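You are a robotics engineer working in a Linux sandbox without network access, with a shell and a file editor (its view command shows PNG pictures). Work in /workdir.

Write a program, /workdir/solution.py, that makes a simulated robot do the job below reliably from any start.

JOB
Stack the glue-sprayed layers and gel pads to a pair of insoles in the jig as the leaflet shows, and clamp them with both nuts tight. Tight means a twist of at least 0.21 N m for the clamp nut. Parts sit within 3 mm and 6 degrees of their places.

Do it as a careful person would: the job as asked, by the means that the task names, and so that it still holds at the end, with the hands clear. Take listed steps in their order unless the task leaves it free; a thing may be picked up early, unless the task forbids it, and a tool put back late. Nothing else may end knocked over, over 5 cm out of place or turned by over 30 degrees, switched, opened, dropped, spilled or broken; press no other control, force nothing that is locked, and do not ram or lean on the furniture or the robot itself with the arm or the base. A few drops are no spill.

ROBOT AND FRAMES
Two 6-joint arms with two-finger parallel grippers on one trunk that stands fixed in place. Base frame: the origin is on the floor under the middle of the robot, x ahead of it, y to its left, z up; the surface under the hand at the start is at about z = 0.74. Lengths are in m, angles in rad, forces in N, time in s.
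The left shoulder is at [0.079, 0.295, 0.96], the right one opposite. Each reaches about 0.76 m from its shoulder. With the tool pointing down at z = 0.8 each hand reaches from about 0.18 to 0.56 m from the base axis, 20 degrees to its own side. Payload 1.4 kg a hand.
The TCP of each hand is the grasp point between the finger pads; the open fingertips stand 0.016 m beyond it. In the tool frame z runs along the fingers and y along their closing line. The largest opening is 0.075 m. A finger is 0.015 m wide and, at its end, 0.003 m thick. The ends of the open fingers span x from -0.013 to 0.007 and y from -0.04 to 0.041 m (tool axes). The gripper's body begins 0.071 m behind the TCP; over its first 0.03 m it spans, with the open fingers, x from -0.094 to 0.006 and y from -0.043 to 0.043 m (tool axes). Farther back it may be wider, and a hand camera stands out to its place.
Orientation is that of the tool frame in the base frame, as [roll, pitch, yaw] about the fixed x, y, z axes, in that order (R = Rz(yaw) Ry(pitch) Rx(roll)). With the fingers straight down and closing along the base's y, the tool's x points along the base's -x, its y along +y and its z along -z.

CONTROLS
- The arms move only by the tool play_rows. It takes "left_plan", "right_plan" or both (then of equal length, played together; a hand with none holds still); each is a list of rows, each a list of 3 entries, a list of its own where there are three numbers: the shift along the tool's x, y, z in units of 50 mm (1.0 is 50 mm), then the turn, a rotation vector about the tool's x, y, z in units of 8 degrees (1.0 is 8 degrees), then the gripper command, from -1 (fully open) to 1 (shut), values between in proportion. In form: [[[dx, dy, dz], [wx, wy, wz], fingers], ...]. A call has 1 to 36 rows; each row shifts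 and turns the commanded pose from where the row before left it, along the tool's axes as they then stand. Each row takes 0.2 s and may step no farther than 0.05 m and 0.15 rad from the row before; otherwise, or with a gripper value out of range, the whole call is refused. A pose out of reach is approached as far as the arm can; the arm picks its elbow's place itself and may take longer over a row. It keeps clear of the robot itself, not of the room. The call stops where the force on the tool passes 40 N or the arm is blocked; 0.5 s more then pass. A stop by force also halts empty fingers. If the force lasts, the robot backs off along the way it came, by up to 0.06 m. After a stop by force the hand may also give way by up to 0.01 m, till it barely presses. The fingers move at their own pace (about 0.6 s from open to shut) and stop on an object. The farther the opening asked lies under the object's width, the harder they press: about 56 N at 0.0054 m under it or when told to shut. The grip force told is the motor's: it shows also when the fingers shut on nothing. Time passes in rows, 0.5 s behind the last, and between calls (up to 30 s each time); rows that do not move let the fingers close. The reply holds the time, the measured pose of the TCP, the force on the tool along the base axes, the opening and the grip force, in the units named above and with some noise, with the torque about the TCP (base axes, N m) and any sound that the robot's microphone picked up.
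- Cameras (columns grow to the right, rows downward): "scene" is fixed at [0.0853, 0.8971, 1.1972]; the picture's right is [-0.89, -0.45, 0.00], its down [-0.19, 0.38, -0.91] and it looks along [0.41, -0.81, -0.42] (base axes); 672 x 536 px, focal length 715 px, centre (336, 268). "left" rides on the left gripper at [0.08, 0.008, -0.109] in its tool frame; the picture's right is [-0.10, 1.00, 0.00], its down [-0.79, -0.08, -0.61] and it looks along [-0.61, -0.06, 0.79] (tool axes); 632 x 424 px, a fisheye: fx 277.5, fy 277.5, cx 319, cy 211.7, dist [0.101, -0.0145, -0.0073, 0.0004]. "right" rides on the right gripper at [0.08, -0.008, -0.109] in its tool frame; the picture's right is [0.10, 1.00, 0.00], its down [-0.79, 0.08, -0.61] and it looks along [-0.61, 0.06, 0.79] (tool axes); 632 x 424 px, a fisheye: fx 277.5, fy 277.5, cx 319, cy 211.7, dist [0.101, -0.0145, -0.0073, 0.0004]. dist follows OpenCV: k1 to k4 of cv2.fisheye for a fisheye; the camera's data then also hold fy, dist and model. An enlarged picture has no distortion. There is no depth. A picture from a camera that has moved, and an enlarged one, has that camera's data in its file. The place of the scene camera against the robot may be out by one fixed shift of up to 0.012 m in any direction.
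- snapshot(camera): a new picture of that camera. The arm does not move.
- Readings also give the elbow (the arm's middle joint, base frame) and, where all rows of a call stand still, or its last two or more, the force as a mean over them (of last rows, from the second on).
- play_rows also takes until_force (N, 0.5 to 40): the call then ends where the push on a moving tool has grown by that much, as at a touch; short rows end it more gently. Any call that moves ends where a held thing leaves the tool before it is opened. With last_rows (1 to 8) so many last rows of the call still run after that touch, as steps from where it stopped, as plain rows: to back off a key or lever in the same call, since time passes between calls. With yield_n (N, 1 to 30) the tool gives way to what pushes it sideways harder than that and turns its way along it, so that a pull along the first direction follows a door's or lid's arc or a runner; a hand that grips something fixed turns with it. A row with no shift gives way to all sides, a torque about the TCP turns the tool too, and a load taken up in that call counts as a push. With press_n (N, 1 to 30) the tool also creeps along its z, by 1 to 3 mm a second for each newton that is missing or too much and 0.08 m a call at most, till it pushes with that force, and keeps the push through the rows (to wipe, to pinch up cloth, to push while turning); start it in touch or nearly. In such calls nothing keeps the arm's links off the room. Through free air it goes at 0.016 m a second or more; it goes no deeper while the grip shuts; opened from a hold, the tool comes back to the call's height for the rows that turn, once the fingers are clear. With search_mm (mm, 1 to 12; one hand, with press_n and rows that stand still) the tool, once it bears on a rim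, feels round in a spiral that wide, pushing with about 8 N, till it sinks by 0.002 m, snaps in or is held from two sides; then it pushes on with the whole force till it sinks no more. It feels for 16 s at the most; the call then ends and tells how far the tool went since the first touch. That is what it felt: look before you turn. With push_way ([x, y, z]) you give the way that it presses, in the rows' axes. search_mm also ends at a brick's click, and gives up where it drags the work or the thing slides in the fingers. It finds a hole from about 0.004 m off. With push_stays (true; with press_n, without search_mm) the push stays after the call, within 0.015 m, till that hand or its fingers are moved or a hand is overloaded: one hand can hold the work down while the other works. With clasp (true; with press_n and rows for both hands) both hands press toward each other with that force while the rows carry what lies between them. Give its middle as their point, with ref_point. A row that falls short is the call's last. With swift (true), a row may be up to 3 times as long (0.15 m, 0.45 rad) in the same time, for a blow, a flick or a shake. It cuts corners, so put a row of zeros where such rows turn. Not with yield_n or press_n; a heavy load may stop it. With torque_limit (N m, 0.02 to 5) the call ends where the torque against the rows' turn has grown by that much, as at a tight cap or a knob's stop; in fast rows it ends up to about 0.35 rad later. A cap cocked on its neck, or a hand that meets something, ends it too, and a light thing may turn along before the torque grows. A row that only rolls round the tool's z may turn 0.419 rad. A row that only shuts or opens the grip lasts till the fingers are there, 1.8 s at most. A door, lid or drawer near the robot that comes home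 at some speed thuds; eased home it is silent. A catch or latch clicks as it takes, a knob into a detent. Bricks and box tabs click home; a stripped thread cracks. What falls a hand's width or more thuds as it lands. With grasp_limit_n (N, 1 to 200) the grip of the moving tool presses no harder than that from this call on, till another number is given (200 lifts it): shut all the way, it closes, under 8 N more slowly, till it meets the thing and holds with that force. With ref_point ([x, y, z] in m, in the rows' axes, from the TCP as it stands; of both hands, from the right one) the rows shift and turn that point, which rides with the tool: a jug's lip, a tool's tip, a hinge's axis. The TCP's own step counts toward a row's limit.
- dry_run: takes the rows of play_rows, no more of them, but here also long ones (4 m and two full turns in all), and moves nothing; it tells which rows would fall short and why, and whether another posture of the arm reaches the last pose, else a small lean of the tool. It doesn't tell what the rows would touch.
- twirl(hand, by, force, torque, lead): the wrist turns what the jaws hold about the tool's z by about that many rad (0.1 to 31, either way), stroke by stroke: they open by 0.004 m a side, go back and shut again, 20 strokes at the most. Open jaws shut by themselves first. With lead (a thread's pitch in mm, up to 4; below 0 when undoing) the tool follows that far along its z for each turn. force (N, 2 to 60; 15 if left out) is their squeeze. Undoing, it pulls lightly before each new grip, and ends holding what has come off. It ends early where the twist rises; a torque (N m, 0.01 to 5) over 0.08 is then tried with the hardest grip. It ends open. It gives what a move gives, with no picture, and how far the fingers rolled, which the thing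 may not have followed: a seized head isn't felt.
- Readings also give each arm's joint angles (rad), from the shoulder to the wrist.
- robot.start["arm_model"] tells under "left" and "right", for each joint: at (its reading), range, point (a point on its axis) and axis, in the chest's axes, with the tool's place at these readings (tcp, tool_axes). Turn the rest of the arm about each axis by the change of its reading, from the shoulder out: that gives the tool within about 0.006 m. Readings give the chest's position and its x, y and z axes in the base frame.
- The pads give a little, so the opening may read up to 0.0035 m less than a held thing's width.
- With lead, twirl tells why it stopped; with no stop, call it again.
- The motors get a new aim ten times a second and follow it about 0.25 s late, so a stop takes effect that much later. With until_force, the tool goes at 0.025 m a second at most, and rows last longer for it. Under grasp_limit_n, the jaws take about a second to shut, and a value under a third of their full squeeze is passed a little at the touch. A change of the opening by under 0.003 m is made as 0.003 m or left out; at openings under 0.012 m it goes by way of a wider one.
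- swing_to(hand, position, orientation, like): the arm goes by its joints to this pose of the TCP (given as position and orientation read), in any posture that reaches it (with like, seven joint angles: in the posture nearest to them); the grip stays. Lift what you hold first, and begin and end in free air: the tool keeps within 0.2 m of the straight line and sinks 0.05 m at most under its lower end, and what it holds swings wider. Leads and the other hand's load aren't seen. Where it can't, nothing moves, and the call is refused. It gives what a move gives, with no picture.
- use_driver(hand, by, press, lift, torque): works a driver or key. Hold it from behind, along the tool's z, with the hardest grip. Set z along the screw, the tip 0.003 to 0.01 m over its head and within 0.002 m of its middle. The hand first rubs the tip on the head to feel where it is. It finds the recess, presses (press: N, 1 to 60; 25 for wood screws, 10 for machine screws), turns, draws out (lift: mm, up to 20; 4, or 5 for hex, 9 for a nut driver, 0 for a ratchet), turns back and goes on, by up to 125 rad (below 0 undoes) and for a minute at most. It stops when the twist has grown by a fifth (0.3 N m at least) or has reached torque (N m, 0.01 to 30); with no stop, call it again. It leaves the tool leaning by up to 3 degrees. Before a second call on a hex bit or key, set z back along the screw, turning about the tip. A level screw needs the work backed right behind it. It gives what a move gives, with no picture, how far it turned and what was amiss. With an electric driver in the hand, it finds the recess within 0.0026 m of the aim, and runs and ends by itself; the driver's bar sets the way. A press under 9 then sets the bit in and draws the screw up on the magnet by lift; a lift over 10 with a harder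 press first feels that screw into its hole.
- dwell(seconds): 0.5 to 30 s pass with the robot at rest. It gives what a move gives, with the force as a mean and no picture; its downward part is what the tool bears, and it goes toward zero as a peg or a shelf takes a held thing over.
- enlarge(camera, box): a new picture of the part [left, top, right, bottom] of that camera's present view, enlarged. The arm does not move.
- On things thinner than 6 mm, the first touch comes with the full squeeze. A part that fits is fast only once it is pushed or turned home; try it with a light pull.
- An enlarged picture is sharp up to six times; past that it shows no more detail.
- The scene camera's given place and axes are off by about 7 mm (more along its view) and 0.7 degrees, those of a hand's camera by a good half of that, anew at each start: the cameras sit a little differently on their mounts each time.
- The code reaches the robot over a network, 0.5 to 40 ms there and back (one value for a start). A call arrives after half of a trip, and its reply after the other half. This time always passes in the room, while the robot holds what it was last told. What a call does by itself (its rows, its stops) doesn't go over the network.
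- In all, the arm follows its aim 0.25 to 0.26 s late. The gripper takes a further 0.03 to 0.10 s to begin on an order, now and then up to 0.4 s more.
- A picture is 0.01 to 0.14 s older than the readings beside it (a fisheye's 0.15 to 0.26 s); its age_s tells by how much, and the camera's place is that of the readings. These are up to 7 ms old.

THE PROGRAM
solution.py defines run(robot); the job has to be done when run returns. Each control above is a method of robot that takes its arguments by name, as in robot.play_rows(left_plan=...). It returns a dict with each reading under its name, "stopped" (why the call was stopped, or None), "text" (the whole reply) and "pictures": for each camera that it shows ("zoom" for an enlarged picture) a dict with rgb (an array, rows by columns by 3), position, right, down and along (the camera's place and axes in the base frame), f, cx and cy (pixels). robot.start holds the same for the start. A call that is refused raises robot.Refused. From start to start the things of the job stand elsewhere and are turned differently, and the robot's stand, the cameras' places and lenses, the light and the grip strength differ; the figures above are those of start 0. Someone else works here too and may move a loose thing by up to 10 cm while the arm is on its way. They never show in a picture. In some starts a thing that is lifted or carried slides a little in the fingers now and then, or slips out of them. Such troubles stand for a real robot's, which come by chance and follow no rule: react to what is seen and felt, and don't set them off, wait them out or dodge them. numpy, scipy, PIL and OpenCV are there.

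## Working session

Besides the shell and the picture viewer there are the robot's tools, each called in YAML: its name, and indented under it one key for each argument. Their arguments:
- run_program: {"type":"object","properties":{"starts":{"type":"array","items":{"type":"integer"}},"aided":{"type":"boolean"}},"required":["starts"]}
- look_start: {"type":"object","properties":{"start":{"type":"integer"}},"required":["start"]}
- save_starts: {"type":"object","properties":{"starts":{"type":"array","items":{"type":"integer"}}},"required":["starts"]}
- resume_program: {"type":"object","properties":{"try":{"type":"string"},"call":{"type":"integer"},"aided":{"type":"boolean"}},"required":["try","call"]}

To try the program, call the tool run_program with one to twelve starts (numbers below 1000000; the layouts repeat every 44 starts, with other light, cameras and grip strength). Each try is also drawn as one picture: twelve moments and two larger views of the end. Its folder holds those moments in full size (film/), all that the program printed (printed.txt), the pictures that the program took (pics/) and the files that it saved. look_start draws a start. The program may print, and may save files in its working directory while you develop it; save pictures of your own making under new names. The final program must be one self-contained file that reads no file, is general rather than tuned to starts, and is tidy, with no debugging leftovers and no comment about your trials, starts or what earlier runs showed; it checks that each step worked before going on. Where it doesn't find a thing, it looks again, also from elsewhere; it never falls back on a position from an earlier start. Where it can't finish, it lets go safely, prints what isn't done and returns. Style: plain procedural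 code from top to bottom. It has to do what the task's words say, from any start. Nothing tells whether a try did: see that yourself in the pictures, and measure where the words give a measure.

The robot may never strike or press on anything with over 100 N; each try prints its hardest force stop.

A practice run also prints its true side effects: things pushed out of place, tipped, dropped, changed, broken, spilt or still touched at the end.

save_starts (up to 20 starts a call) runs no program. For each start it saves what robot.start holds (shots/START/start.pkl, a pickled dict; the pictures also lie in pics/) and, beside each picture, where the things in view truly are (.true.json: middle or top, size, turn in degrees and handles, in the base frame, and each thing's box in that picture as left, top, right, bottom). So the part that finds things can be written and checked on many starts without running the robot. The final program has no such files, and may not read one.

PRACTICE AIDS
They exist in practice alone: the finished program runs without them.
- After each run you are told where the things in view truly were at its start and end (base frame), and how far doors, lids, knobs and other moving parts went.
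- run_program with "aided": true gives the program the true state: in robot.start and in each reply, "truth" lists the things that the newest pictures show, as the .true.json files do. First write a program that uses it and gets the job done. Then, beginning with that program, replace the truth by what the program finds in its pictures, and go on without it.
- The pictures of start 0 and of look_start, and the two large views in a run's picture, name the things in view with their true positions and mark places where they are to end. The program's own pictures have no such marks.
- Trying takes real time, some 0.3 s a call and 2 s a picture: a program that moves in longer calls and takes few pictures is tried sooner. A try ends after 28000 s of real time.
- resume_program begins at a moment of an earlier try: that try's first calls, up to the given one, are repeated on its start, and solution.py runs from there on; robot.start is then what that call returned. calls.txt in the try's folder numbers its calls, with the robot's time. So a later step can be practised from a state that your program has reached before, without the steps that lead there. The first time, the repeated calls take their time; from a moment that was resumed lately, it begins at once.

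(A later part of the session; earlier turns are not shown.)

```bash
cd /workdir && cat src/look.py src/survey.py src/move.py src/find.py
```

```text
# ---------------------------------------------------------------- fitting things to pictures

def lying(shift, turning):
    """The spread of a pose that lies flat."""
    return np.array([shift, shift, 1e-6, 1e-6, 1e-6, turning])


def loose(shift, turning):
    return np.array([shift] * 3 + [turning] * 3)


def move_camera(views, motion):
    """Moves the views' common camera, and with it what its hand holds."""
    for each in views + [thing for thing in THINGS.values() if thing["on"] == views[0]["hand"]]:
        each["pose"] = motion @ each["pose"]


def fit(views, things, names, free, camera, reaches=(5, 3)):
    """Adjusts the views' common camera and the free things, within their spreads, to the named things' edges.

    Returns for each thing how many of its edge samples are in sight and the share of them that is matched,
    and the information matrix of the camera's pose.
    """
    spread = np.concatenate([camera, *free.values()])
    total = np.zeros(len(spread))
    held = [name for name in things if things[name]["on"] == views[0]["hand"]]
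    groups = {name: carried_by(name) for name in free}
    for turn_number, reach in enumerate(reaches):
        if turn_number % 2 == 0:
            edges = [(view, name, rows) for view in views
                     for name, rows in visible_edges(view, things, names).items() if len(rows)]
        if not edges:
            return {name: (0, 0.0) for name in names}, np.zeros((6, 6))
        eye = views[0]["pose"]
        blocks, offsets = [], []
        for view, name, rows in edges:
            points, gradient, offset, noise = measure(view, things[name]["pose"], rows, reach)
            movers = [(-1.0 * (name not in held), eye)] + [(name in groups[n], things[n]["pose"]) for n in free]
            blocks.append(np.hstack([sign * np.hstack([gradient, np.cross(points - T[:3, 3], gradient)])
                                     for sign, T in movers]) / noise[:, None])
            offsets.append(np.nan_to_num(offset / noise, nan=1e4))
        A, b, step = np.vstack(blocks), np.concatenate(offsets), np.zeros(len(spread))
        for k in range(7):
            weighted = A.T / (1 + ((b - A @ step) / max(1, reach * 0.65 ** k)) ** 2) ** 2
            step = np.linalg.solve(weighted @ A + np.diag(spread ** -2), weighted @ b - total / spread ** 2)
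        total += step
        for name, own in zip(free, step[6:].reshape(-1, 6)):
            shift_thing(name, displaced(things[name]["pose"], own) @ inverse(things[name]["pose"]))
        move_camera(views, displaced(eye, step[:6]) @ inverse(eye))
    owner = np.concatenate([[name] * len(rows) for _, name, rows in edges])
    matched = np.abs(b - A @ step) < 1.5
    counts = {name: int(np.sum(owner == name)) for name in names}
    return ({name: (count, matched[owner == name].sum() / max(count, 1)) for name, count in counts.items()},
            (weighted @ A)[:6, :6])


def take_view(robot, hand, at=None, size=160, margin=3, wait=0.4):
    """A picture by the hand's camera, with its true pose as far as known; with at, enlarged round that point."""
    arm = ARMS[hand]
    time.sleep(wait)
    if at is None:
        view = make_view(robot.snapshot(camera=hand)["pictures"][hand])
    else:
        wide = {**arm["lens"], "pose": tool_pose(hand) @ camera_mount(hand)}
        corner = np.clip(project(wide, at) - size / 2, 0, wide["size"] - size).astype(int)
        view = make_view(robot.enlarge(camera=hand, box=np.r_[corner, corner + size].tolist())["pictures"]["zoom"])
    read, J = forward(hand, arm["joints"])
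    note_joints(hand, arm["joints"] + np.linalg.solve(J, difference(view["pose"] @ inverse(arm["mount"]), read)))
    view.update(hand=hand, pose=tool_pose(hand) @ camera_mount(hand))
    prepare(view)
    if margin:
        mask_hand(view, tool_pose(hand), arm["width"], margin if at is None else 2 * margin)
    return view


def trust_view(view):
    """Takes the tool's place, and that of what it holds, from a fitted view."""
    hand = view["hand"]
    tool = view["pose"] @ inverse(camera_mount(hand))
    ARMS[hand]["rest"] = tool @ inverse(modelled_tool(hand, link_angles(hand)))
    if ARMS[hand]["holds"]:
        ARMS[hand]["grip"] = inverse(tool) @ THINGS[ARMS[hand]["holds"]]["pose"]


def learn_arm(view):
    ARMS[view["hand"]]["sightings"].append((link_angles(view["hand"]), view["pose"]))
    calibrate(view["hand"])


def learn_fingers(robot, hand):
    """Measures how the camera sits on the hand from the outlines of the fingers."""
    arm = ARMS[hand]
    view = take_view(robot, hand, apply(tool_pose(hand), (0, 0, -0.015)), 230, margin=0, wait=0)
    view["pose"] = camera_mount(hand)
    fingers = {"fingers": {"shape": fingers_shape(arm["width"]), "pose": np.eye(4), "on": None}}
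    for spread in (12 * MM, 3 * MM):
        view["pose"] = inverse(search([view], fingers, ["fingers"], np.eye(4), loose(spread, 0))[0]) @ view["pose"]
    seen, sureness = fit([view], fingers, ["fingers"], {}, loose(4 * MM, 0.008), (8, 5, 3, 3))
    LOG('fingers', hand, seen, difference(view["pose"], arm["mount"]) * 1000)
    if seen["fingers"][1] < 0.6:
        return False
    sureness = np.linalg.inv(np.linalg.inv(sureness) + np.diag(loose(0.1 * MM, 0.0005) ** 2))
    before, sure_before = arm["fingers"]
    both = sure_before @ before + sureness @ difference(view["pose"], arm["mount"])
    arm["fingers"] = (np.linalg.solve(sure_before + sureness, both), sure_before + sureness)
    calibrate(hand)
    return True


# ---------------------------------------------------------------- the survey

FAST, EASY, SLOW = 0.04, 0.02, 0.008
STEADY, ROUGH = loose(1.0 * MM, 0.003), loose(2.0 * MM, 0.008)


def tool_at(position, heading=0.0, tilt=0.0):
    return frame(position, pointing(heading, tilt))


def add_tray(side):
    """Enters a tray with its parts, in the middle of the region where it is sought."""
    sign, tray = SIDE[side], side + " tray"
    THINGS[tray] = {"shape": tray_shape(sign), "pose": flat(0.59, 0.31 * sign, TABLE), "on": None}
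    for kind in THICK:
        THINGS[f"{side} {kind}"] = {"shape": part_shape(kind, sign), "on": tray,
                                    "pose": THINGS[tray]["pose"] @ tray_place(kind, sign)}


def find_tray(view, side):
    """Finds a tray in a view whose camera is only roughly known, and levels the camera by it."""
    tray, reported = side + " tray", view["pose"]
    for _ in range(4):
        add_tray(side)
        names, view["pose"] = carried_by(tray), reported
        for spread, tries in (([0.17, 0.15, 0.01, 0.04, 0.04, 0.12], 9000), ([0.02, 0.02, 0.02, 0.07, 0.07, 0.06], 1500)):
            pivot = THINGS[tray]["pose"] @ frame((-0.07, 0, 0))
            shift_thing(tray, search([view], THINGS, names, pivot, spread, tries)[0])
        found = THINGS[tray]["pose"]
        level = displaced(reported, np.r_[0, 0, 0, np.cross(found[:3, 2], (0, 0, 1))]) @ inverse(reported) @ found
        motion = flat(*level[:2, 3], TABLE, yaw_of(level)) @ inverse(found)
        shift_thing(tray, motion)
        view["pose"] = motion @ view["pose"]
        seen = fit([view], THINGS, names, {}, loose(0.02, 0.1), (8, 5, 3, 3))[0]
        LOG('tray', side, seen)
        if sum(count > 15 and share > 0.75 for count, share in seen.values()) >= 5:
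            return True
    return False


def find_jig(view, middle):
    """Finds the jig near the middle, whichever way round it stands."""
    THINGS["jig"] = {"shape": jig_shape(), "on": None}
    best = (0, flat(*middle, TABLE))
    for attempt, quarter in enumerate((0, 2, 1, 3, 0, 2, 1, 3)):
        THINGS["jig"]["pose"] = flat(*middle, TABLE, quarter * np.pi / 2)
        for spread, tries in (([0.06, 0.04, 0, 0, 0, 0.15], 1500), ([0.008, 0.008, 0, 0, 0, 0.04], 300)):
            shift_thing("jig", search([view], THINGS, ["jig"], THINGS["jig"]["pose"], spread, tries)[0])
        count, share = fit([view], THINGS, ["jig"], {"jig": lying(0.01, 0.1)}, STEADY / 100)[0]["jig"]
        LOG('jig', quarter, count, share)
        if count > 100 and share > best[0]:
            best = (share, THINGS["jig"]["pose"])
        if best[0] > (0.85 if attempt < 3 else 0.75):
            break
    THINGS["jig"]["pose"] = best[1]
    return best[0] > 0.65


def in_reach(hand, pose):
    """The pose, drawn toward the middle of the arm's range as far as is needed to reach it."""
    inward = (ARM_BASE[hand] - pose[:3, 3]) * [1, 1, 0]
    inward = unit(inward) * np.sign(np.linalg.norm(inward) - 0.33)
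    for way in np.arange(0, 0.3, 0.01):
        if joints_for(hand, frame(way * inward) @ pose, 0.07) is not None:
            return frame(way * inward) @ pose
    raise Unfinished(f"the {hand} hand can't get near {np.round(pose[:3, 3], 3)}")


def matched(seen):
    """The share of all edge samples in sight that a fit has matched."""
    counts, shares = np.transpose([(1, 0), *seen.values()])
    return counts @ shares / counts.sum()


def find_camera(view, names, spread):
    """Finds the camera's true pose from things whose places are known."""
    for share in (1, 0.3):
        motion = search([view], THINGS, names, frame(view["pose"][:3, 3]), spread * share, int(2500 * share))[0]
        move_camera([view], inverse(motion))
    seen = fit([view], THINGS, names, {}, spread, (8, 5, 3, 3))[0]
    LOG('camera', view["hand"], matched(seen), difference(view["pose"], tool_pose(view["hand"]) @ camera_mount(view["hand"])) * 1000)
    return sum(count for count, _ in seen.values()) > 200 and matched(seen) > 0.6


def survey_pose(hand, x, y, z, heading, tilt):
    place = apply(THINGS[hand + " tray"]["pose"], (x, y * SIDE[hand], z))
    return in_reach(hand, tool_at(place, heading * SIDE[hand] * DEG, tilt * DEG))


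def survey(robot):
    """Finds the trays and the jig, and calibrates both arms and their cameras against them."""
    reply = robot.dwell(seconds=1.5)
    for hand in HANDS:
        ARMS[hand] = new_arm(hand, reply, make_view(robot.snapshot(camera=hand)["pictures"][hand]))
    for hand in HANDS:
        for x, y in ((0.43, 0.29), (0.47, 0.2), (0.4, 0.38)):
            swing(robot, hand, solve_arm(hand, tool_at((x, y * SIDE[hand], 0.95), 0, 18 * DEG)))
            view = take_view(robot, hand, margin=14)
            if find_tray(view, hand):
                break
        else:
            raise Unfinished(f"the {hand} tray isn't found")
        learn_arm(view)
    move_hands(robot, {hand: [(survey_pose(hand, -0.11, -0.16, 0.15, -30, 20), FAST)] for hand in HANDS})
    jig = None
    for hand in HANDS:
        learn_fingers(robot, hand)
        view, tray = take_view(robot, hand, wait=0), hand + " tray"
        find_camera(view, carried_by(tray), loose(0.012, 0.04))
        if not find_jig(view, THINGS[tray]["pose"][:2, 3] - (0.026, 0.311 * SIDE[hand])):
            raise Unfinished("the jig isn't found")
        if jig is not None:
            motion = jig @ inverse(THINGS["jig"]["pose"])
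            shift_thing(tray, motion)
            shift_thing("jig", motion)
            view["pose"] = motion @ view["pose"]
            ARMS[hand]["sightings"] = [(angles, motion @ pose) for angles, pose in ARMS[hand]["sightings"]]
        jig = THINGS["jig"]["pose"]
        learn_arm(view)
        SHOW(view)
    for number, place in enumerate([(-0.06, -0.13, 0.11, -10, 30), (-0.08, 0.06, 0.13, -75, 10),
                                    (-0.1, -0.02, 0.13, 60, 0), (-0.18, -0.14, 0.14, 0, -5)]):
        for hand in HANDS:
            ARMS[hand]["opening"] = 0.035
        move_hands(robot, {hand: [(survey_pose(hand, *place), FAST)] for hand in HANDS})
        time.sleep(0.6)
        for hand in HANDS:
            if number == 0:
                learn_fingers(robot, hand)
            view = take_view(robot, hand, wait=0)
            if find_camera(view, carried_by(hand + " tray") + ["jig"], loose(0.01, 0.03)):
                learn_arm(view)
            SHOW(view)
    LOG('errors', {hand: ARMS[hand]["errors"] * 1000 for hand in HANDS})


def look(robot, hand, free=None, camera=STEADY, zoom=None):
    """Takes a picture (with zoom, also an enlarged one round that point) and fits the camera and the free things."""
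    view, free = take_view(robot, hand), free or {}
    before = tool_pose(hand)
    known = [name for name in THINGS if np.linalg.norm((THINGS[name]["pose"] - tool_pose(hand))[:2, 3]) < 0.3
             and THINGS[name]["on"] != hand and name not in free]
    expected = view["pose"]
    seen = fit([view], THINGS, known, {}, camera, (7, 4))[0]
    if matched(seen) < 0.55:
        move_camera([view], expected @ inverse(view["pose"]))
        if not find_camera(view, known, loose(0.007, 0.02)):
            move_camera([view], expected @ inverse(view["pose"]))
        seen = fit([view], THINGS, known, {}, camera / 3, (4,))[0]
    known = [name for name in known if seen[name][1] > 0.4]
    free = {**({"jig": lying(0.5 * MM, 0.003)} if "jig" in known else {}), **free}
    names = list(dict.fromkeys(known + list(free))) or ["jig"]
    view["seen"] = fit([view], THINGS, names, free, camera / 2, (7, 4, 3))[0]
    trust_view(view)
    LOG('look', hand, difference(tool_pose(hand), before) * 1000, view["seen"], 'ODD', {n: s for n, s in seen.items() if n not in known})
    SHOW(view)
    if zoom is not None:
        wide, view = view, take_view(robot, hand, zoom, wait=0)
        view["seen"] = fit([view, wide], THINGS, names, free, camera / 2, (8, 5, 3))[0]
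        trust_view(view)
        LOG('look zoom', hand, difference(tool_pose(hand), before) * 1000, view["seen"])
        SHOW(view)
    return view


# ---------------------------------------------------------------- getting about

def radial(hand, place):
    """The heading from the arm's base to the place."""
    return np.arctan2(*(place - ARM_BASE[hand])[1::-1])


def heading_of(tool):
    return np.arctan2(-tool[0, 1], tool[1, 1])


def aloft(hand, pose):
    """The pose, raised to the height at which the hand and its load clear all on the table."""
    return in_reach(hand, raised(pose, max(0, TABLE + 0.086 - apply(pose, TIP)[2])))


def rise(robot, hand):
    """Lifts the hand clear of the work and, after a stopped call, sets its command anew."""
    if ARMS[hand]["adrift"]:
        swing(robot, hand, at_rest(hand, link_angles(hand)))
    if apply(tool_pose(hand), TIP)[2] < TABLE + 0.08:
        move(robot, hand, (aloft(hand, tool_pose(hand)), EASY))


def travel(robot, hand, goal):
    """Goes up, across and down to the goal."""
    rise(robot, hand)
    move(robot, hand, (aloft(hand, goal), FAST), (goal, EASY))


def stand_by(robot, hand):
    """Takes the hand back over its tray, out of the other's way."""
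    goal = survey_pose(hand, -0.15, 0, 0.13, 0, 10)
    if np.linalg.norm((goal - tool_pose(hand))[:3, 3]) > 0.03:
        travel(robot, hand, goal)


def miss(hand, goal):
    """How far (mm) the fingertips are from their goal: ahead, along the closing line and upward."""
    return (apply(tool_pose(hand), TIP) - apply(goal, TIP)) @ turn((0, 0, heading_of(goal))) / MM


def settle(robot, hand, goal, tolerance):
    """Nudges the fingertips until they are within about the tolerance (mm) of the goal."""
    for k in range(7):
        if np.all(np.abs(miss(hand, goal)) < np.multiply(tolerance, 1 + 0.1 * k)):
            break
        nudge(robot, hand, goal)
    LOG('settled', k, miss(hand, goal))


# ---------------------------------------------------------------- finding loose things

# What sets each kind off from its surroundings: weights of the logarithms of red, green and blue.
TINT = {"board": (1.2, -1, 0), "foam": (-0.6, 1, 0), "cover": (-1, -0.3, 0.9), "block": (1, 0, -0.7),
        "heel": (-1, 0, 1), "arch": (1, -1.4, 0.4), "ball": (1, 0, -1), "toe": (-0.7, 1, -0.3),
        "bar": (1, -1.6, 0.6), "nut": (-0.6, 1.6, -1)}
CELL = 2 * MM


def is_small(name):
    return kind_of(name) in (*PAD_SIZE, "nut")


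def middle_of(name):
    return apply(THINGS[name]["pose"], (0, 0, np.mean(THINGS[name]["shape"]["slabs"][0]["z"])))


def lean_of(name):
    return np.arccos(np.clip(THINGS[name]["pose"][2, 2], -1, 1))


def shows(view, name, share=0.55):
    return view["seen"][name][0] > 12 and view["seen"][name][1] > share


def lose(name):
    """Takes a thing out of the model until it is found again, near where it last was."""
    if "sought at" not in THINGS[name]:
        THINGS[name].update({"sought at": middle_of(name), "pose": frame((-1, 0, 0)), "on": None})


def colour_seeds(view, name, middle, half, count):
    """(Contrast, place, yaw) of the spots within half (m, x and y) of the middle that have the thing's colour and outline."""
    outline = THINGS[name]["shape"]["slabs"][0]
    border = int(np.linalg.norm(outline["points"], axis=1).max() / CELL) + 6
    nx, ny = (np.array(half) / CELL).astype(int) + border
    grid = np.dstack([*np.mgrid[-nx:nx + 1, -ny:ny + 1] * CELL + np.reshape(middle[:2], (2, 1, 1)),
                      np.full((2 * nx + 1, 2 * ny + 1), TABLE + 0.016)])
    pixels = project(view, grid)
    usable = sample(view["free"], pixels) > 250
    if not usable.any():
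        return []
    tint = np.log(sample(view["smooth"], pixels) + 12) @ np.float32(TINT[kind_of(name)])
    tint[~usable] = np.median(tint[usable])
    patch = np.dstack(np.mgrid[-border:border + 1, -border:border + 1]) * CELL
    yaws, scores = np.arange(0, 2 * np.pi, 4 / border), []
    for yaw in yaws:
        inside = (depth_inside(outline, patch @ turn((0, 0, yaw))[:2, :2]) > 0).astype(np.float32)
        ring = cv2.dilate(inside, np.ones((9, 9))) - cv2.dilate(inside, np.ones((3, 3)))
        scores.append(cv2.filter2D(tint, -1, inside / inside.sum() - ring / ring.sum())[border:-border, border:-border])
    best, seeds = np.max(scores, 0), []
    for _ in range(count):
        i, j = np.unravel_index(best.argmax(), best.shape)
        yaw = yaws[np.argmax([score[i, j] for score in scores])]
        seeds.append((float(best[i, j]), grid[i + border, j + border], yaw))
        cv2.circle(best, (int(j), int(i)), 12, -1, -1)
    return seeds


def best_match(views, name, guesses, spread, tries):
    """Sets the thing to the pose, near one of the guesses, that fits the views best; returns how well it fits."""
    thing, results = THINGS[name], []
    middle = frame((0, 0, thing["shape"]["slabs"][0]["z"][1] * 0.7))
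    others = {other: THINGS[other] for other in THINGS if kind_of(other) == "nut" or other == name}
    for share, keep in ((1, 4), (0.4, 2), (0.15, 1)):
        results = []
        for thing["pose"] in guesses:
            motion, score = search(views, others, [name], thing["pose"] @ middle, np.multiply(spread, share), tries)
            results.append((score, motion @ thing["pose"]))
        results.sort(key=lambda result: -result[0])
        guesses = [pose for _, pose in results[:keep]]
    thing["pose"] = guesses[0]
    return results[0][0]


def guesses_at(name, middle, yaw):
    """Poses in which a thing with its middle about there may lie; a nut may also be tipped to any side."""
    if kind_of(name) != "nut":
        return [flat(*middle + [0, 0, dz * MM], yaw) for dz in (-14, -4, 6)]
    turns = [(0, 0), (0, 180)] + [(way, tip) for tip in (45, 90, 130) for way in range(0, 360, 45)]
    return [frame(middle, turn((0, 0, way * DEG)) @ turn((0, tip * DEG, 0))) @ frame((0, 0, -HEAD_MIDDLE))
            for way, tip in turns]


def crossing(views, points):
    """The point nearest to the sight lines from the views through the points."""
    eyes = [view["pose"][:3, 3] for view in views]
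    across = [np.eye(3) - np.outer(unit(point - eye), unit(point - eye)) for point, eye in zip(points, eyes)]
    return np.linalg.solve(sum(across), sum(A @ eye for A, eye in zip(across, eyes)))


def examine(robot, hand, name, place):
    """Looks at the place from two sides and, if the thing is there, finds how it lies."""
    small, thing, views, seeds = is_small(name), THINGS[name], [], []
    for side in (-35, 35):
        heading = radial(hand, place) + side * DEG
        travel(robot, hand, in_reach(hand, tool_at(place + [0, 0, 0.085 if small else 0.14], heading, 0)))
        view = look(robot, hand, camera=ROUGH)
        seeds += colour_seeds(view, name, place, (0.03, 0.03), 1)
        if len(seeds) == len(views):
            return False
        views.append(take_view(robot, hand, seeds[-1][1], 110, wait=0) if small else view)
    middle = crossing(views, [seed[1] for seed in seeds])
    middle[2] = np.clip(middle[2], TABLE + 0.008, TABLE + 0.06)
    spread = [0.007, 0.007, 0.007, 0.4, 0.4, 0.27] if small else [0.01, 0.01, 0.008, 0.2, 0.12, 0.1]
    score = best_match(views, name, guesses_at(name, middle, max(seeds, key=lambda seed: seed[0])[2]), spread, 600)
    count, share = fit(views, THINGS, [name], {name: loose(2 * MM, 0.1)}, STEADY / 100, (8, 5, 3, 3))[0][name]
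    LOG('EXAMINE', name, [s[0] for s in seeds], (middle - middle_of(name)) * 1000, score, count, share, (thing["pose"][:3, 3] - [0, 0, TABLE]) * 1000, 'lean', lean_of(name) / DEG, yaw_of(thing["pose"]) / DEG)
    SHOW(views[-1])
    if count < 40 or share < 0.5:
        thing["pose"] = frame((-1, 0, 0))
        return False
    if lean_of(name) < (7 if small else 2) * DEG:
        top = thing["shape"]["slabs"][0]["z"][1]
        thing["pose"] = flat(*apply(thing["pose"], (0, 0, top)) - [0, 0, top], yaw_of(thing["pose"]))
    return True


def locate(robot, hand, name):
    """Seeks a lost thing round the place where it was expected, from several stations."""
    if "sought at" not in THINGS[name]:
        return
    expected = THINGS[name]["sought at"]
    ARMS[hand]["opening"] = 0.02
    tried = [middle_of(other) for other in THINGS if kind_of(other) == kind_of(name)]
    for x, y, heading in ((0, 0, 0), (0, 0.09, -40), (0, -0.09, 40), (-0.1, 0, 0), (0.08, 0, 60), (0.08, 0, -60)):
        station = np.array([expected[0] + x, expected[1] + y, TABLE + 0.17])
        travel(robot, hand, in_reach(hand, tool_at(station, radial(hand, station) + heading * DEG, 0)))
        seeds = colour_seeds(look(robot, hand, camera=ROUGH), name, station, (0.16, 0.16), 4)
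        LOG('seeds', name, *[(s[0], s[1][:2] * 1000) for s in seeds])
        seeds = [seed for seed in seeds if seed[0] > 0.1 and
                 all(np.linalg.norm((seed[1] - place)[:2]) > 0.025 for place in tried)]
        for _, place, _ in sorted(seeds, key=lambda seed: 3 * np.linalg.norm(seed[1] - expected) - np.log(seed[0]))[:2]:
            if examine(robot, hand, name, place):
                del THINGS[name]["sought at"]
                return
    raise Unfinished(f"the {name} isn't found")
```

```bash
cd /workdir && cat src/handle.py src/steps.py
```

```text
# ---------------------------------------------------------------- picking up and letting go

TIP_HALF = 5.5 * MM
WAIST = (-37, -4, 10)
# The opening read in the grip (mm), the room added for going down round the thing (mm) and the squeeze (N).
GRIPS = {"board": (48.3, 12, 10), "foam": (48.3, 12, 10), "cover": (48.3, 12, 10), "block": (47.5, 18, 40),
         "heel": (27.2, 13, 15), "arch": (15.2, 13, 15), "ball": (31.2, 13, 15), "toe": (19.2, 13, 15),
         "bar": (21, 15, 25), "nut": (27.5, 15, 40)}


def tips_at(place, tilt):
    """The tool pose with the fingertips' middle over the place, their lowest corner level with it."""
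    lean = frame((0, 0, TIP_HALF * abs(np.sin(tilt))), pointing(0, tilt))
    return place @ lean @ frame(-TIP)


def pitched(pose, x, angle):
    """The pose with its far end raised by turning it about its own point x."""
    return pose @ frame((x, 0, 0), turn((0, -angle, 0))) @ frame((-x, 0, 0))


def offset(name, pose):
    """Shift (mm) and turn (degrees) of a thing from a pose, in the axes of that pose."""
    return difference(inverse(pose) @ THINGS[name]["pose"], np.eye(4)) / loose(MM, DEG)


def reaches(hand, poses):
    """Whether the hand gets to these poses from above."""
    return all(joints_for(hand, raised(pose, dz), 0.07) is not None for pose in poses for dz in (0, 0.05))


def choose_grasp(hand, name, places, goals):
    """The least tilted tool pose, at one of the places in the thing's frame, that can bring it to the goals.

    Also returns the twist that the closing fingers have to give the thing where the wrist doesn't turn far enough.
    """
    for angle in np.array([0, 6, -6, 12, -12, 18, -18]) * DEG:
        for tilt in np.arange(0, 48, 2) * DEG:
            for place in places:
                twist, grasp = place @ flat(0, 0, 0, angle) @ inverse(place), tips_at(place, tilt)
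                if reaches(hand, [pose @ grasp for pose in [THINGS[name]["pose"] @ twist, *goals]]):
                    LOG('grasp', name, tilt / DEG, angle / DEG)
                    return grasp, twist
    raise Mishap(f"the {hand} hand can't reach the {name} and its place")


def feels(hand, name):
    return abs(ARMS[hand]["width"] / MM - GRIPS[kind_of(name)][0]) < 5


def pick(robot, hand, name, grasp, twist=np.eye(4)):
    """Takes a thing, with the tool at the grasp (a pose in the thing's frame)."""
    arm, thing = ARMS[hand], THINGS[name]
    width, room, squeeze = GRIPS[kind_of(name)]
    arm["opening"] = (width + room) * MM
    travel(robot, hand, raised(thing["pose"] @ twist @ grasp, thing["shape"]["slabs"][0]["z"][1] + 0.012))
    spread = lying(2 * MM, 1e-6 if kind_of(name) in ("heel", "ball", "toe") else 0.03)
    view = look(robot, hand, {name: spread}, ROUGH)
    LOG('BEFORE', name, view["seen"][name])
    if not shows(view, name):
        lose(name)
        raise Mishap(f"the {name} isn't where it was")
    move(robot, hand, (thing["pose"] @ twist @ grasp, SLOW))
    settle(robot, hand, thing["pose"] @ twist @ grasp, (1.5, 2, 0.8) if is_small(name) else (4, 2.5, 1.5))
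    set_fingers(robot, hand, 0, grasp_limit_n=squeeze)
    LOG('GRIP', name, arm["width"] * 1000)
    if not feels(hand, name):
        set_fingers(robot, hand, (width + room) * MM)
        lose(name)
        raise Mishap(f"the fingers missed the {name}")
    grip = inverse(tool_pose(hand)) @ thing["pose"] @ twist
    arm.update(holds=name, grasp=grasp, grip=frame((0, -apply(grip @ grasp, TIP)[1], 0)) @ grip)
    thing.update({"on": hand, "taken from": thing["pose"]})


def holding_at(hand, pose):
    """The tool pose that puts the held thing at the pose."""
    return pose @ inverse(ARMS[hand]["grip"])


def square_up(hand):
    """Keeps of a held thing's shift and turn in the grip only what two flat fingers leave free."""
    arm = ARMS[hand]
    top = np.array([0, 0, THINGS[arm["holds"]]["shape"]["slabs"][0]["z"][1]])
    pitch = turn_vector((arm["grip"] @ arm["grasp"])[:3, :3]) * [0, 1, 0]
    arm["grip"] = frame(apply(arm["grip"], top), turn(pitch) @ arm["grasp"][:3, :3].T) @ frame(-top)
    note_joints(hand, arm["joints"])


def check_load(robot, hand, beside=None):
    """Measures how the held thing sits in the fingers, also where it has slid in them."""
    arm, name = ARMS[hand], ARMS[hand]["holds"]
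    free = {name: loose(2 * MM, 0.03), **(beside or {})}
    view = look(robot, hand, free, ROUGH)
    if not shows(view, name, 0.6):
        pivot = tool_pose(hand) @ frame(0.8 * TIP)
        shift_thing(name, search([view], THINGS, [name], pivot, [0.012, 0.002, 0.006, 0.04, 0.3, 0.1], 3000)[0])
        view["seen"] = fit([view], THINGS, [name], {name: free[name]}, STEADY / 100)[0]
        trust_view(view)
    if is_small(name) or name == "bar":
        square_up(hand)
    LOG('LOAD', name, view["seen"][name], difference(arm["grip"] @ arm["grasp"] @ frame(TIP), frame(TIP)) / loose(MM, DEG), arm["width"] * 1000)
    if not (feels(hand, name) and shows(view, name, 0.45)):
        raise Mishap(f"the {name} doesn't sit right in the fingers")


def let_go(robot, hand, support=None, room=8):
    name = ARMS[hand]["holds"]
    THINGS[name]["on"], ARMS[hand]["holds"] = support, None
    set_fingers(robot, hand, min(ARMS[hand]["width"] + room * MM, 0.075))


def put_down(robot, hand, pose):
    """Sets the held thing down on the table or a tray."""
    name = ARMS[hand]["holds"]
    travel(robot, hand, holding_at(hand, raised(pose, 0.02)))
    check_load(robot, hand)
    move(robot, hand, (holding_at(hand, raised(pose, -1 * MM)), SLOW))
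    LOG('PUT', name, offset(name, pose))
    let_go(robot, hand, room=14)
    THINGS[name]["pose"] = frame(np.r_[THINGS[name]["pose"][:2, 3], pose[2, 3]], pose[:3, :3])


# ---------------------------------------------------------------- the lay-up

LEVEL = {"board": 14, "foam": 17, "cover": 22, "block": 25, "bar": 39, "nut": 47}


def seat(name):
    """Where a layer, block or pad belongs."""
    side, kind = name.split()
    if kind in CUT_OUTS:
        x, y = CUT_OUTS[kind]
        return THINGS[side + " foam"]["pose"] @ flat(x * MM, y * SIDE[side] * MM, 0)
    return THINGS["jig"]["pose"] @ flat(NEST[0] * MM, NEST[1] * SIDE[side] * MM, LEVEL[kind] * MM)


def over_nest(name, ahead, height, pitch):
    """A layer's pose with its heel that far ahead of its seat and that high over the table (mm), toe raised."""
    return pitched(seat(name) @ frame((ahead * MM, 0, (height - LEVEL[kind_of(name)]) * MM)), -0.09, pitch * DEG)


def lay_sole(robot, hand, name):
    """Lays a layer or a press block between the pins of its nest, heel first."""
    side, kind = name.split()
    if ARMS[hand]["holds"] != name:
        x, y, yaw = np.multiply(WAIST, (MM, SIDE[side] * MM, SIDE[side] * DEG))
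        places = [flat(x, y, 4 * MM if kind == "block" else -1.5 * MM, yaw + back) for back in (0, np.pi)]
        pick(robot, hand, name, *choose_grasp(hand, name, places, [seat(name) @ frame((0.008, 0, 0))]))
    travel(robot, hand, holding_at(hand, over_nest(name, 3, 44, 4)))
    check_load(robot, hand)
    for k in range(5):
        off = offset(name, over_nest(name, 3, 39, 4))
        heel, ball = off[1] + off[5] * DEG * np.array([-90, 40])
        LOG('hover', k, off, heel, ball)
        if abs(heel) < 1.5 and abs(ball) < 0.8 and abs(off[0]) < 3:
            break
        nudge(robot, hand, holding_at(hand, over_nest(name, 3, 39, 4)))
    way = [(3, 30.5, 4, SLOW), (-3, 30.5, 4, SLOW / 2), (0, LEVEL[kind] + (1 if kind == "block" else 2.5), 0, SLOW / 2)]
    move(robot, hand, *[(holding_at(hand, over_nest(name, *stop)), pace) for *stop, pace in way])
    check_load(robot, hand)
    ends = apply(THINGS[name]["pose"], [(0.09, 0, 0), (-0.09, 0, 0)])[:, 2] - TABLE
    LOG('DOWN', name, offset(name, seat(name)), ends * 1000)
    if ends.max() > (PIN_TOP - 3) * MM:
        raise Mishap(f"the {name} has caught on a pin")
    let_go(robot, hand, "jig")
    THINGS[name]["pose"] = seat(name)
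    rise(robot, hand)
    view = look(robot, hand, {name: lying(2 * MM, 0.02)})
    off = offset(name, seat(name))
    LOG('PLACED', name, off, view["seen"][name])
    if not shows(view, name, 0.6) or np.hypot(*off[:2]) > 3 or abs(off[5]) > 4:
        lose(name)
        raise Mishap(f"the {name} doesn't lie flat in its nest")


def facing(hand, pose, symmetry):
    """The pose of a thing that looks the same that many times round, turned to point away from the arm."""
    return pose @ flat(0, 0, 0, 2 * np.pi / symmetry * np.round(
        (radial(hand, pose[:3, 3]) / 2 - yaw_of(pose)) * symmetry / (2 * np.pi)))


def over_cut_out(hand, name, ahead, height, pitch):
    """A pad's pose with its near edge that far ahead of its place and above it (mm), far edge raised."""
    place = facing(hand, seat(name), 2) @ frame((ahead * MM, 0, height * MM))
    return pitched(place, -PAD_SIZE[kind_of(name)][0] / 2 * MM, pitch * DEG)


def lay_pad(robot, hand, name):
    """Dips a pad's near edge into its cut-out, draws it against the wall there and lets the pad down."""
    side, kind = name.split()
    foam = {side + " foam": lying(1 * MM, 0.01)}
    if ARMS[hand]["holds"] != name:
        THINGS[name]["pose"] = facing(hand, THINGS[name]["pose"], 2)
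        goals = [over_cut_out(hand, name, 8, 0, 8)]
        pick(robot, hand, name, *choose_grasp(hand, name, [flat(2.5 * MM, 0, 2 * MM)], goals))
    travel(robot, hand, holding_at(hand, over_cut_out(hand, name, 3.5, 12, 17)))
    check_load(robot, hand, foam)
    settle(robot, hand, holding_at(hand, over_cut_out(hand, name, 3.5, 8, 17)), (1.5, 1.2, 4))
    axes = over_cut_out(hand, name, 0, 0, 0)[:3, :3]
    for steps in ([(3.5, 5, 17, 0, 0), (3.5, 3, 17, 0, 0), (3.5, 1.5, 17, 0, 0.2)],
                  [(1, 1.5, 17, 0.3, 0.2), (-1, 1.5, 17, 0.5, 0.2)],
                  [(-0.5, 1, 14, 0.4, 0.2), (-0.5, 1, 11, 0.4, 0.2), (-0.5, 1, 8, 0.3, 0.2)]):
        bear(robot, hand, [(holding_at(hand, over_cut_out(hand, name, *stop)), axes @ [-back, 0, -down])
                           for *stop, back, down in steps])
        LOG('pad', offset(name, over_cut_out(hand, name, 0, 0, 0)))
    let_go(robot, hand, side + " foam")
    THINGS[name]["pose"] = seat(name)
    move(robot, hand, (raised(tool_pose(hand), 0.025), EASY))
    view = look(robot, hand, {name: lying(0.3 * MM, 0.005), **foam}, zoom=middle_of(name))
    LOG('PLACED', name, offset(name, seat(name)), view["seen"][name], offset(side + " foam", seat(side + " foam")))


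# ---------------------------------------------------------------- the clamp

def stud_top(hand):
    """The top of the stud on the hand's side."""
    tops = apply(THINGS["jig"]["pose"], np.array([(0, STUD_Y, STUD_TOP), (0, -STUD_Y, STUD_TOP)]) * MM)
    return tops[np.argmax(tops[:, 1] * SIDE[hand])]


def slip_on(robot, hand, top, turned, bore, lean, depth):
    """Puts the held thing's bore over a stud: leaning, it catches the stud's rim, and is righted while it bears on it."""
    name = ARMS[hand]["holds"]

    def pose(ahead, height, pitch):
        return holding_at(hand, pitched(top @ frame((ahead * MM, 0, height * MM)), -bore / 2 * MM, pitch * DEG) @ turned)

    travel(robot, hand, pose(-3.5, 12, lean))
    check_load(robot, hand)
    move(robot, hand, (pose(-3.5, 3, lean), SLOW))
    check_load(robot, hand)
    settle(robot, hand, pose(-3.5, 2, lean), (1.3, 1.2, 2.5))
    for steps in ([(-3.5, 0, lean, 0, 0), (-3.5, -1.5, lean, 0, 0.5), (-3.5, -1.6, lean, 0, 0.8)],
                  [(0, -1.5, lean, 1.4, 1.4)] * 2,
                  [(0, -2, pitch, 0.8, 1.4) for pitch in np.linspace(lean, 0, 7)[1:]],
                  [(0, height, 0, 0, 1) for height in np.linspace(-3, -depth, 5)]):
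        bear(robot, hand, [(pose(*stop), top[:3, :3] @ [ahead, 0, -down]) for *stop, ahead, down in steps])
        LOG('slip', offset(name, top))
    off = offset(name, top)
    if np.hypot(*off[:2]) > 3.5 or off[2] > -0.55 * depth:
        raise Mishap(f"the {name} hasn't gone over the stud")


def take_bar(robot, hand, goals):
    """Takes the bar by its middle; returns the one of the goals (either way round) that the grasp leads to."""
    bar = THINGS["bar"]
    if bar["pose"][:3, 0] @ (bar["pose"][:3, 3] - ARM_BASE[hand]) < 0:
        bar["pose"] = bar["pose"] @ flat(0, 0, 0, np.pi)
    pick(robot, hand, "bar", *choose_grasp(hand, "bar", [flat(0, 0, 1.5 * MM)], goals))


def lay_bar(robot, hand, name):
    top = facing(hand, raised(THINGS["jig"]["pose"], STUD_TOP * MM), 2)
    turned = flat(0, 0, 0, -SIDE[hand] * np.pi / 2)
    goal = raised(top @ turned, (LEVEL["bar"] - STUD_TOP) * MM)
    if ARMS[hand]["holds"] != name:
        take_bar(robot, hand, [frame((0.008, 0, 0)) @ goal])
    slip_on(robot, hand, top, turned, BAR_HOLE, 12, STUD_TOP - LEVEL["bar"])
    let_go(robot, hand, "jig")
    THINGS[name]["pose"] = goal
    rise(robot, hand)
    view = look(robot, hand, {name: loose(1 * MM, 0.02)})
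    LOG('PLACED', name, offset(name, goal), view["seen"][name])


def round_nut(name, heading, tilt):
    """The tool pose that has the head of a nut between the fingertips."""
    return tool_at(middle_of(name), heading, tilt) @ frame((0, 0, -8.5 * MM))


def on_flats(name, heading):
    """The nearest heading at which the fingers meet two flats of an upright nut."""
    return heading + wrap(12 * (yaw_of(THINGS[name]["pose"]) - heading)) / 12


def stroke_range(hand):
    """A tilt, and the headings between which the hand can turn a nut on its stud at that tilt."""
    top = stud_top(hand)
    ranges = []
    for tilt in np.arange(0, 34, 4) * DEG:
        ends = []
        for way in (-1, 1):
            headings = radial(hand, top) + way * np.arange(0, 100, 5) * DEG
            free = [reaches(hand, [tool_at(top + [0.004, 0, 0.003], heading, tilt)]) for heading in headings]
            ends.append(headings[max(np.argmin(free + [False]) - 1, 0)])
        ranges.append((ends[1] - ends[0] - 2 * tilt, tilt, *ends))
    return max(ranges)[1:]


def start_nut(robot, hand, name):
    """Sets a nut on its stud."""
    nut, (tilt, low, high) = THINGS[name], stroke_range(hand)
    if ARMS[hand]["holds"] != name:
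        nut["pose"] = flat(*nut["pose"][:3, 3], on_flats(name, radial(hand, middle_of(name))))
        pick(robot, hand, name, inverse(nut["pose"]) @ round_nut(name, yaw_of(nut["pose"]), tilt))
    slip_on(robot, hand, flat(*stud_top(hand), 0.35 * low + 0.65 * high), np.eye(4), NUT_BORE, 16, 8)


def circle(robot, hand, name, heading, tilt, **options):
    """Takes the tool round the axis of a nut on its stud to the heading."""
    start = heading_of(tool_pose(hand))
    start = radial(hand, stud_top(hand)) + wrap(start - radial(hand, stud_top(hand)))
    middle = frame(np.r_[stud_top(hand)[:2] - middle_of(name)[:2], 0])
    headings = np.linspace(start, heading, int(abs(heading - start) / 0.13) + 2)[1:]
    path = [link_angles(hand)] + [reached_by(hand, middle @ round_nut(name, each, tilt)) for each in headings]
    return play(robot, {hand: lead(hand, path)}, **options)


def regrip(robot, hand, name, heading, tilt):
    """Lets go of a nut on its stud and takes it again, with the hardest grip, at about the heading."""
    arm, nut = ARMS[hand], THINGS[name]
    if arm["holds"]:
        let_go(robot, hand, "jig", 15)
    swing(robot, hand, at_rest(hand, link_angles(hand)))
    nut["pose"] = flat(*stud_top(hand)[:2], nut["pose"][2, 3], yaw_of(nut["pose"]))
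    circle(robot, hand, name, on_flats(name, heading), tilt)
    view = look(robot, hand, {name: np.array([1e-4, 1e-4, 1 * MM, 1e-6, 1e-6, 0.03])}, ROUGH)
    settle(robot, hand, round_nut(name, on_flats(name, heading_of(tool_pose(hand))), tilt), (2, 2.5, 1.5))
    set_fingers(robot, hand, 0, grasp_limit_n=200)
    LOG('REGRIP', view["seen"][name], (nut["pose"][2, 3] - TABLE) * 1000, arm["width"] * 1000, heading_of(tool_pose(hand)) / DEG)
    arm.update(holds=name, grip=inverse(tool_pose(hand)) @ nut["pose"])
    nut["on"] = hand


def tighten(robot, hand, name, tilt):
    """Turns the gripped nut on in small steps; returns whether it bears the full twist."""
    heading = heading_of(tool_pose(hand))
    for _ in range(20):
        here, there = [reached_by(hand, round_nut(name, heading - step, tilt)) for step in (0, 0.03)]
        twist = play(robot, {hand: [ARMS[hand]["command"] + there - here] * 2})[hand + "_moment"][2]
        heading -= 0.03
        LOG('twist', twist, heading_of(tool_pose(hand)) / DEG, ARMS[hand]["width"] * 1000)
        if twist > 0.65:
            return True
    return False


def fit_nut(robot, hand, name):
    """Sets a nut on its stud, runs it down stroke by stroke and tightens it."""
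    start_nut(robot, hand, name)
    tilt, low, high = stroke_range(hand)
    LOG('range', tilt / DEG, low / DEG, high / DEG)
    for _ in range(40):
        try:
            circle(robot, hand, name, low, tilt, torque_limit=0.15)
        except Mishap:
            regrip(robot, hand, name, (low + high) / 2 + 0.3, tilt)
            if tighten(robot, hand, name, tilt):
                break
        regrip(robot, hand, name, high - 15 * DEG, tilt)
    else:
        raise Unfinished(f"the {name} doesn't come tight")
    let_go(robot, hand, "jig", 15)


def stand_nut(robot, hand, name, spot):
    """Stands a nut upright at the spot."""
    nut = THINGS[name]
    if ARMS[hand]["holds"] != name:
        lean = lean_of(name)
        if lean < 7 * DEG:
            heading = on_flats(name, radial(hand, middle_of(name)) / 2)
        else:
            heading = np.arctan2(-nut["pose"][1, 2], -nut["pose"][0, 2])
        nut["pose"] = pitched(flat(*middle_of(name), heading), 0, lean) @ frame((0, 0, -HEAD_MIDDLE))
        tilts = [tilt for tilt in np.arange(-20, 46, 5) * DEG if reaches(hand, [round_nut(name, heading, tilt)])]
        if not tilts:
            raise Mishap(f"the {hand} hand can't reach the {name}")
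        tilt = min(tilts, key=lambda tilt: abs(tilt - lean))
        LOG('nut grasp', heading / DEG, tilt / DEG, lean / DEG)
        pick(robot, hand, name, inverse(nut["pose"]) @ round_nut(name, heading, tilt))
    for lean in np.arange(0, 100, 5) * DEG:
        height = max(BOSS_WIDTH / 2 * np.sin(lean), NUT_WIDTH / 2 * np.sin(lean) - BOSS_HEIGHT * np.cos(lean))
        pose = pitched(flat(*spot + [0, 0, height * MM]), 0, lean)
        if reaches(hand, [holding_at(hand, pose)]) and holding_at(hand, pose)[0, 2] > -np.sin(27 * DEG):
            break
    LOG('nut lean left', lean / DEG)
    put_down(robot, hand, pose)
    THINGS[name]["pose"] = flat(*nut["pose"][:2, 3], spot[2])
    move(robot, hand, (raised(tool_pose(hand), 0.03), EASY))
    view = look(robot, hand, {name: lying(2 * MM, 0.05)})
    LOG('STOOD', name, view["seen"][name], (nut["pose"][:3, 3] - spot) * 1000)
    if not shows(view, name, 0.6):
        lose(name)
        raise Mishap(f"the {name} doesn't stand upright")


def right_nut(robot, hand, name):
    """Stands a tipped nut upright on the emptied tray."""
    if ARMS[hand]["holds"] or lean_of(name) > 7 * DEG:
        stand_nut(robot, hand, name, apply(THINGS[hand + " tray"]["pose"], (-0.19, -0.04 * SIDE[hand], TRAY_TOP * MM)))


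# ---------------------------------------------------------------- bringing the jig into reach and back

def set_aside(robot, hand, name):
    """Moves the bar or a nut from the jig's way to the table beside a tray."""
    tray = THINGS[hand + " tray"]["pose"]
    if name == "bar":
        spot = tray @ frame((-0.11, 0.26 * SIDE[hand], 0))
        if ARMS[hand]["holds"] != name:
            take_bar(robot, hand, [spot])
        put_down(robot, hand, spot)
    elif ARMS[hand]["holds"] or abs(middle_of(name)[1] - THINGS["jig"]["pose"][1, 3]) < 0.15:
        stand_nut(robot, hand, name, apply(tray, (-0.2, 0.2 * SIDE[hand], 0)))


def haul(robot, way):
    """Moves both hands, and the jig with them, along the way; each pushes as hard as it takes to keep up."""
    starts = {hand: tool_pose(hand) for hand in HANDS}
    forces = {hand: 4.0 for hand in HANDS}
    shares = np.linspace(0, 1, int(np.linalg.norm(way) / 0.004) + 2)[1:]
    for part in np.array_split(shares, len(shares) // 6 + 1) + [shares[-1:]]:
        play(robot, {hand: bearing(hand, [(frame(share * way) @ starts[hand], forces[hand] * unit(way)) for share in part])
                     for hand in HANDS})
        gone = {hand: apply(tool_pose(hand), TIP) - apply(starts[hand], TIP) for hand in HANDS}
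        LOG('haul', part[-1] * way * 1000, {hand: gone[hand] * 1000 for hand in HANDS}, forces)
        for hand in HANDS:
            forces[hand] = np.clip(forces[hand] + 100 * (part[-1] * way - gone[hand]) @ unit(way), 0, 14)
    shift_thing("jig", frame((gone["left"] + gone["right"]) * [0.5, 0.5, 0]))


def refind_jig(robot):
    """Measures where the jig has got to."""
    for hand in HANDS:
        rise(robot, hand)
    stand_by(robot, "right")
    travel(robot, "left", in_reach("left", tool_at(THINGS["jig"]["pose"][:3, 3] + [-0.02, 0.12, 0.14], -30 * DEG, 15 * DEG)))
    view, names = take_view(robot, "left"), carried_by("jig")
    fit([view], THINGS, [name for name in THINGS if name not in names], {}, ROUGH, (7, 4, 3))
    for spread in ([0.03, 0.02, 0, 0, 0, 0.12], [0.005, 0.005, 0, 0, 0, 0.03]):
        shift_thing("jig", search([view], THINGS, names, THINGS["jig"]["pose"], spread)[0])
    seen = fit([view], THINGS, list(THINGS), {"jig": lying(0.005, 0.05)}, ROUGH)[0]
    LOG('JIG AT', THINGS["jig"]["pose"][:2, 3] * 1000, yaw_of(THINGS["jig"]["pose"]) / DEG, seen["jig"])
    SHOW(view)
    if matched({name: seen[name] for name in names}) < 0.5:
        raise Unfinished("the jig isn't found")
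    return view


def pull_jig(robot, place):
    """Draws the empty jig toward the robot by an outer stud or pin on each side."""
    jig, rods = THINGS["jig"], THINGS["jig"]["shape"]["rods"]
    way = place - jig["pose"][:3, 3]
    for hand in HANDS:
        tops = apply(jig["pose"], rods[:, [0, 1, 4]])
        top = tops[np.argmax(tops @ [-0.2, SIDE[hand], 0])]
        hold = inverse(jig["pose"]) @ flat(*top - [0, 0, 0.014], radial(hand, top))
        grasp = choose_grasp(hand, "jig", [hold], [frame(way) @ jig["pose"]])[0]
        ARMS[hand]["opening"] = 0.03
        travel(robot, hand, raised(jig["pose"] @ grasp, 0.025))
        look(robot, hand, camera=ROUGH)
        move(robot, hand, (jig["pose"] @ grasp, SLOW))
        settle(robot, hand, jig["pose"] @ grasp, (2, 2, 3))
        set_fingers(robot, hand, 0, grasp_limit_n=30)
        LOG('GRIP rod', ARMS[hand]["width"] * 1000)
    haul(robot, way)
    play(robot, {hand: rows_between(hand, ARMS[hand]["command"], at_rest(hand, link_angles(hand))) for hand in HANDS})
    for hand in HANDS:
        set_fingers(robot, hand, 0.03)
    refind_jig(robot)


def push_jig(robot, place):
    """Pushes the jig away by its near edge, with the fingertips of both hands."""
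    square = THINGS["jig"]["pose"] @ flat(0, 0, 0, wrap(4 * yaw_of(THINGS["jig"]["pose"])) / 4 - yaw_of(THINGS["jig"]["pose"]))
    way = place - square[:3, 3]
    for hand in HANDS:
        ARMS[hand]["opening"] = 0.015
        edge = tips_at(square @ frame((-0.121, 0.092 * SIDE[hand], 1.5 * MM)), 35 * DEG)
        travel(robot, hand, frame((-0.012, 0, 0.02)) @ edge)
        look(robot, hand, camera=ROUGH)
        move(robot, hand, (frame((-0.008, 0, 0)) @ edge, SLOW), (edge, SLOW))
    haul(robot, way)
    move_hands(robot, {hand: [(frame((-0.015, 0, 0.005)) @ tool_pose(hand), SLOW)] for hand in HANDS})
    refind_jig(robot)


def working_place():
    """Where in its lane the jig has to stand for the hands to work on all of it from above."""
    x, y, z = THINGS["jig"]["pose"][:3, 3]
    across = abs(y) + ARM_BASE["left"][1] - STUD_Y * MM
    near = ARM_BASE["left"][0] + np.sqrt(0.485 ** 2 - across ** 2)
    return np.array([x if x < near + 0.015 else max(near, x - 0.13), y, z])


# ---------------------------------------------------------------- the job

def recover(robot, hand):
    """After a mishap, finds out whether the hand still has its load."""
    name = ARMS[hand]["holds"]
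    note_reply(robot.dwell(seconds=1))
    if name and not feels(hand, name):
        ARMS[hand]["holds"] = None
        lose(name)


def do(robot, step, hand, name):
    """Does one step with one thing, trying again after a mishap."""
    stand_by(robot, "left" if hand == "right" else "right")
    for _ in range(4):
        try:
            locate(robot, hand, name)
            step(robot, hand, name)
            CHECK(name)
            return
        except Mishap as mishap:
            print(f"Trying again: {mishap}")
            LOG('MISHAP', mishap)
            recover(robot, hand)
    raise Unfinished(f"the {name} isn't in place")


def make_room(robot):
    jig = THINGS["jig"]["pose"][:3, 3]
    for name, form, y in (("bar", bar_shape(), 0), ("left nut", nut_shape(), 0.17), ("right nut", nut_shape(), -0.14)):
        THINGS[name] = {"shape": form, "pose": frame(jig + [-0.19, y, 0])}
        lose(name)
    place = working_place()
    if place[0] < jig[0]:
        for hand, name in (("left", "left nut"), ("right", "right nut"), ("right", "bar")):
            do(robot, set_aside, hand, name)
        pull_jig(robot, place)
        CHECK('pulled')


def assemble(robot):
    for kind in ("board", "foam", "arch", "heel", "toe", "ball", "cover", "block"):
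        for hand in HANDS:
            if THINGS[f"{hand} {kind}"]["on"] not in ("jig", hand + " foam"):
                do(robot, lay_pad if kind in PAD_SIZE else lay_sole, hand, f"{hand} {kind}")
    if THINGS["bar"]["on"] != "jig":
        do(robot, lay_bar, "right", "bar")
    for hand in HANDS:
        if THINGS[hand + " nut"]["on"] != "jig":
            do(robot, right_nut, hand, hand + " nut")
            do(robot, fit_nut, hand, hand + " nut")
```

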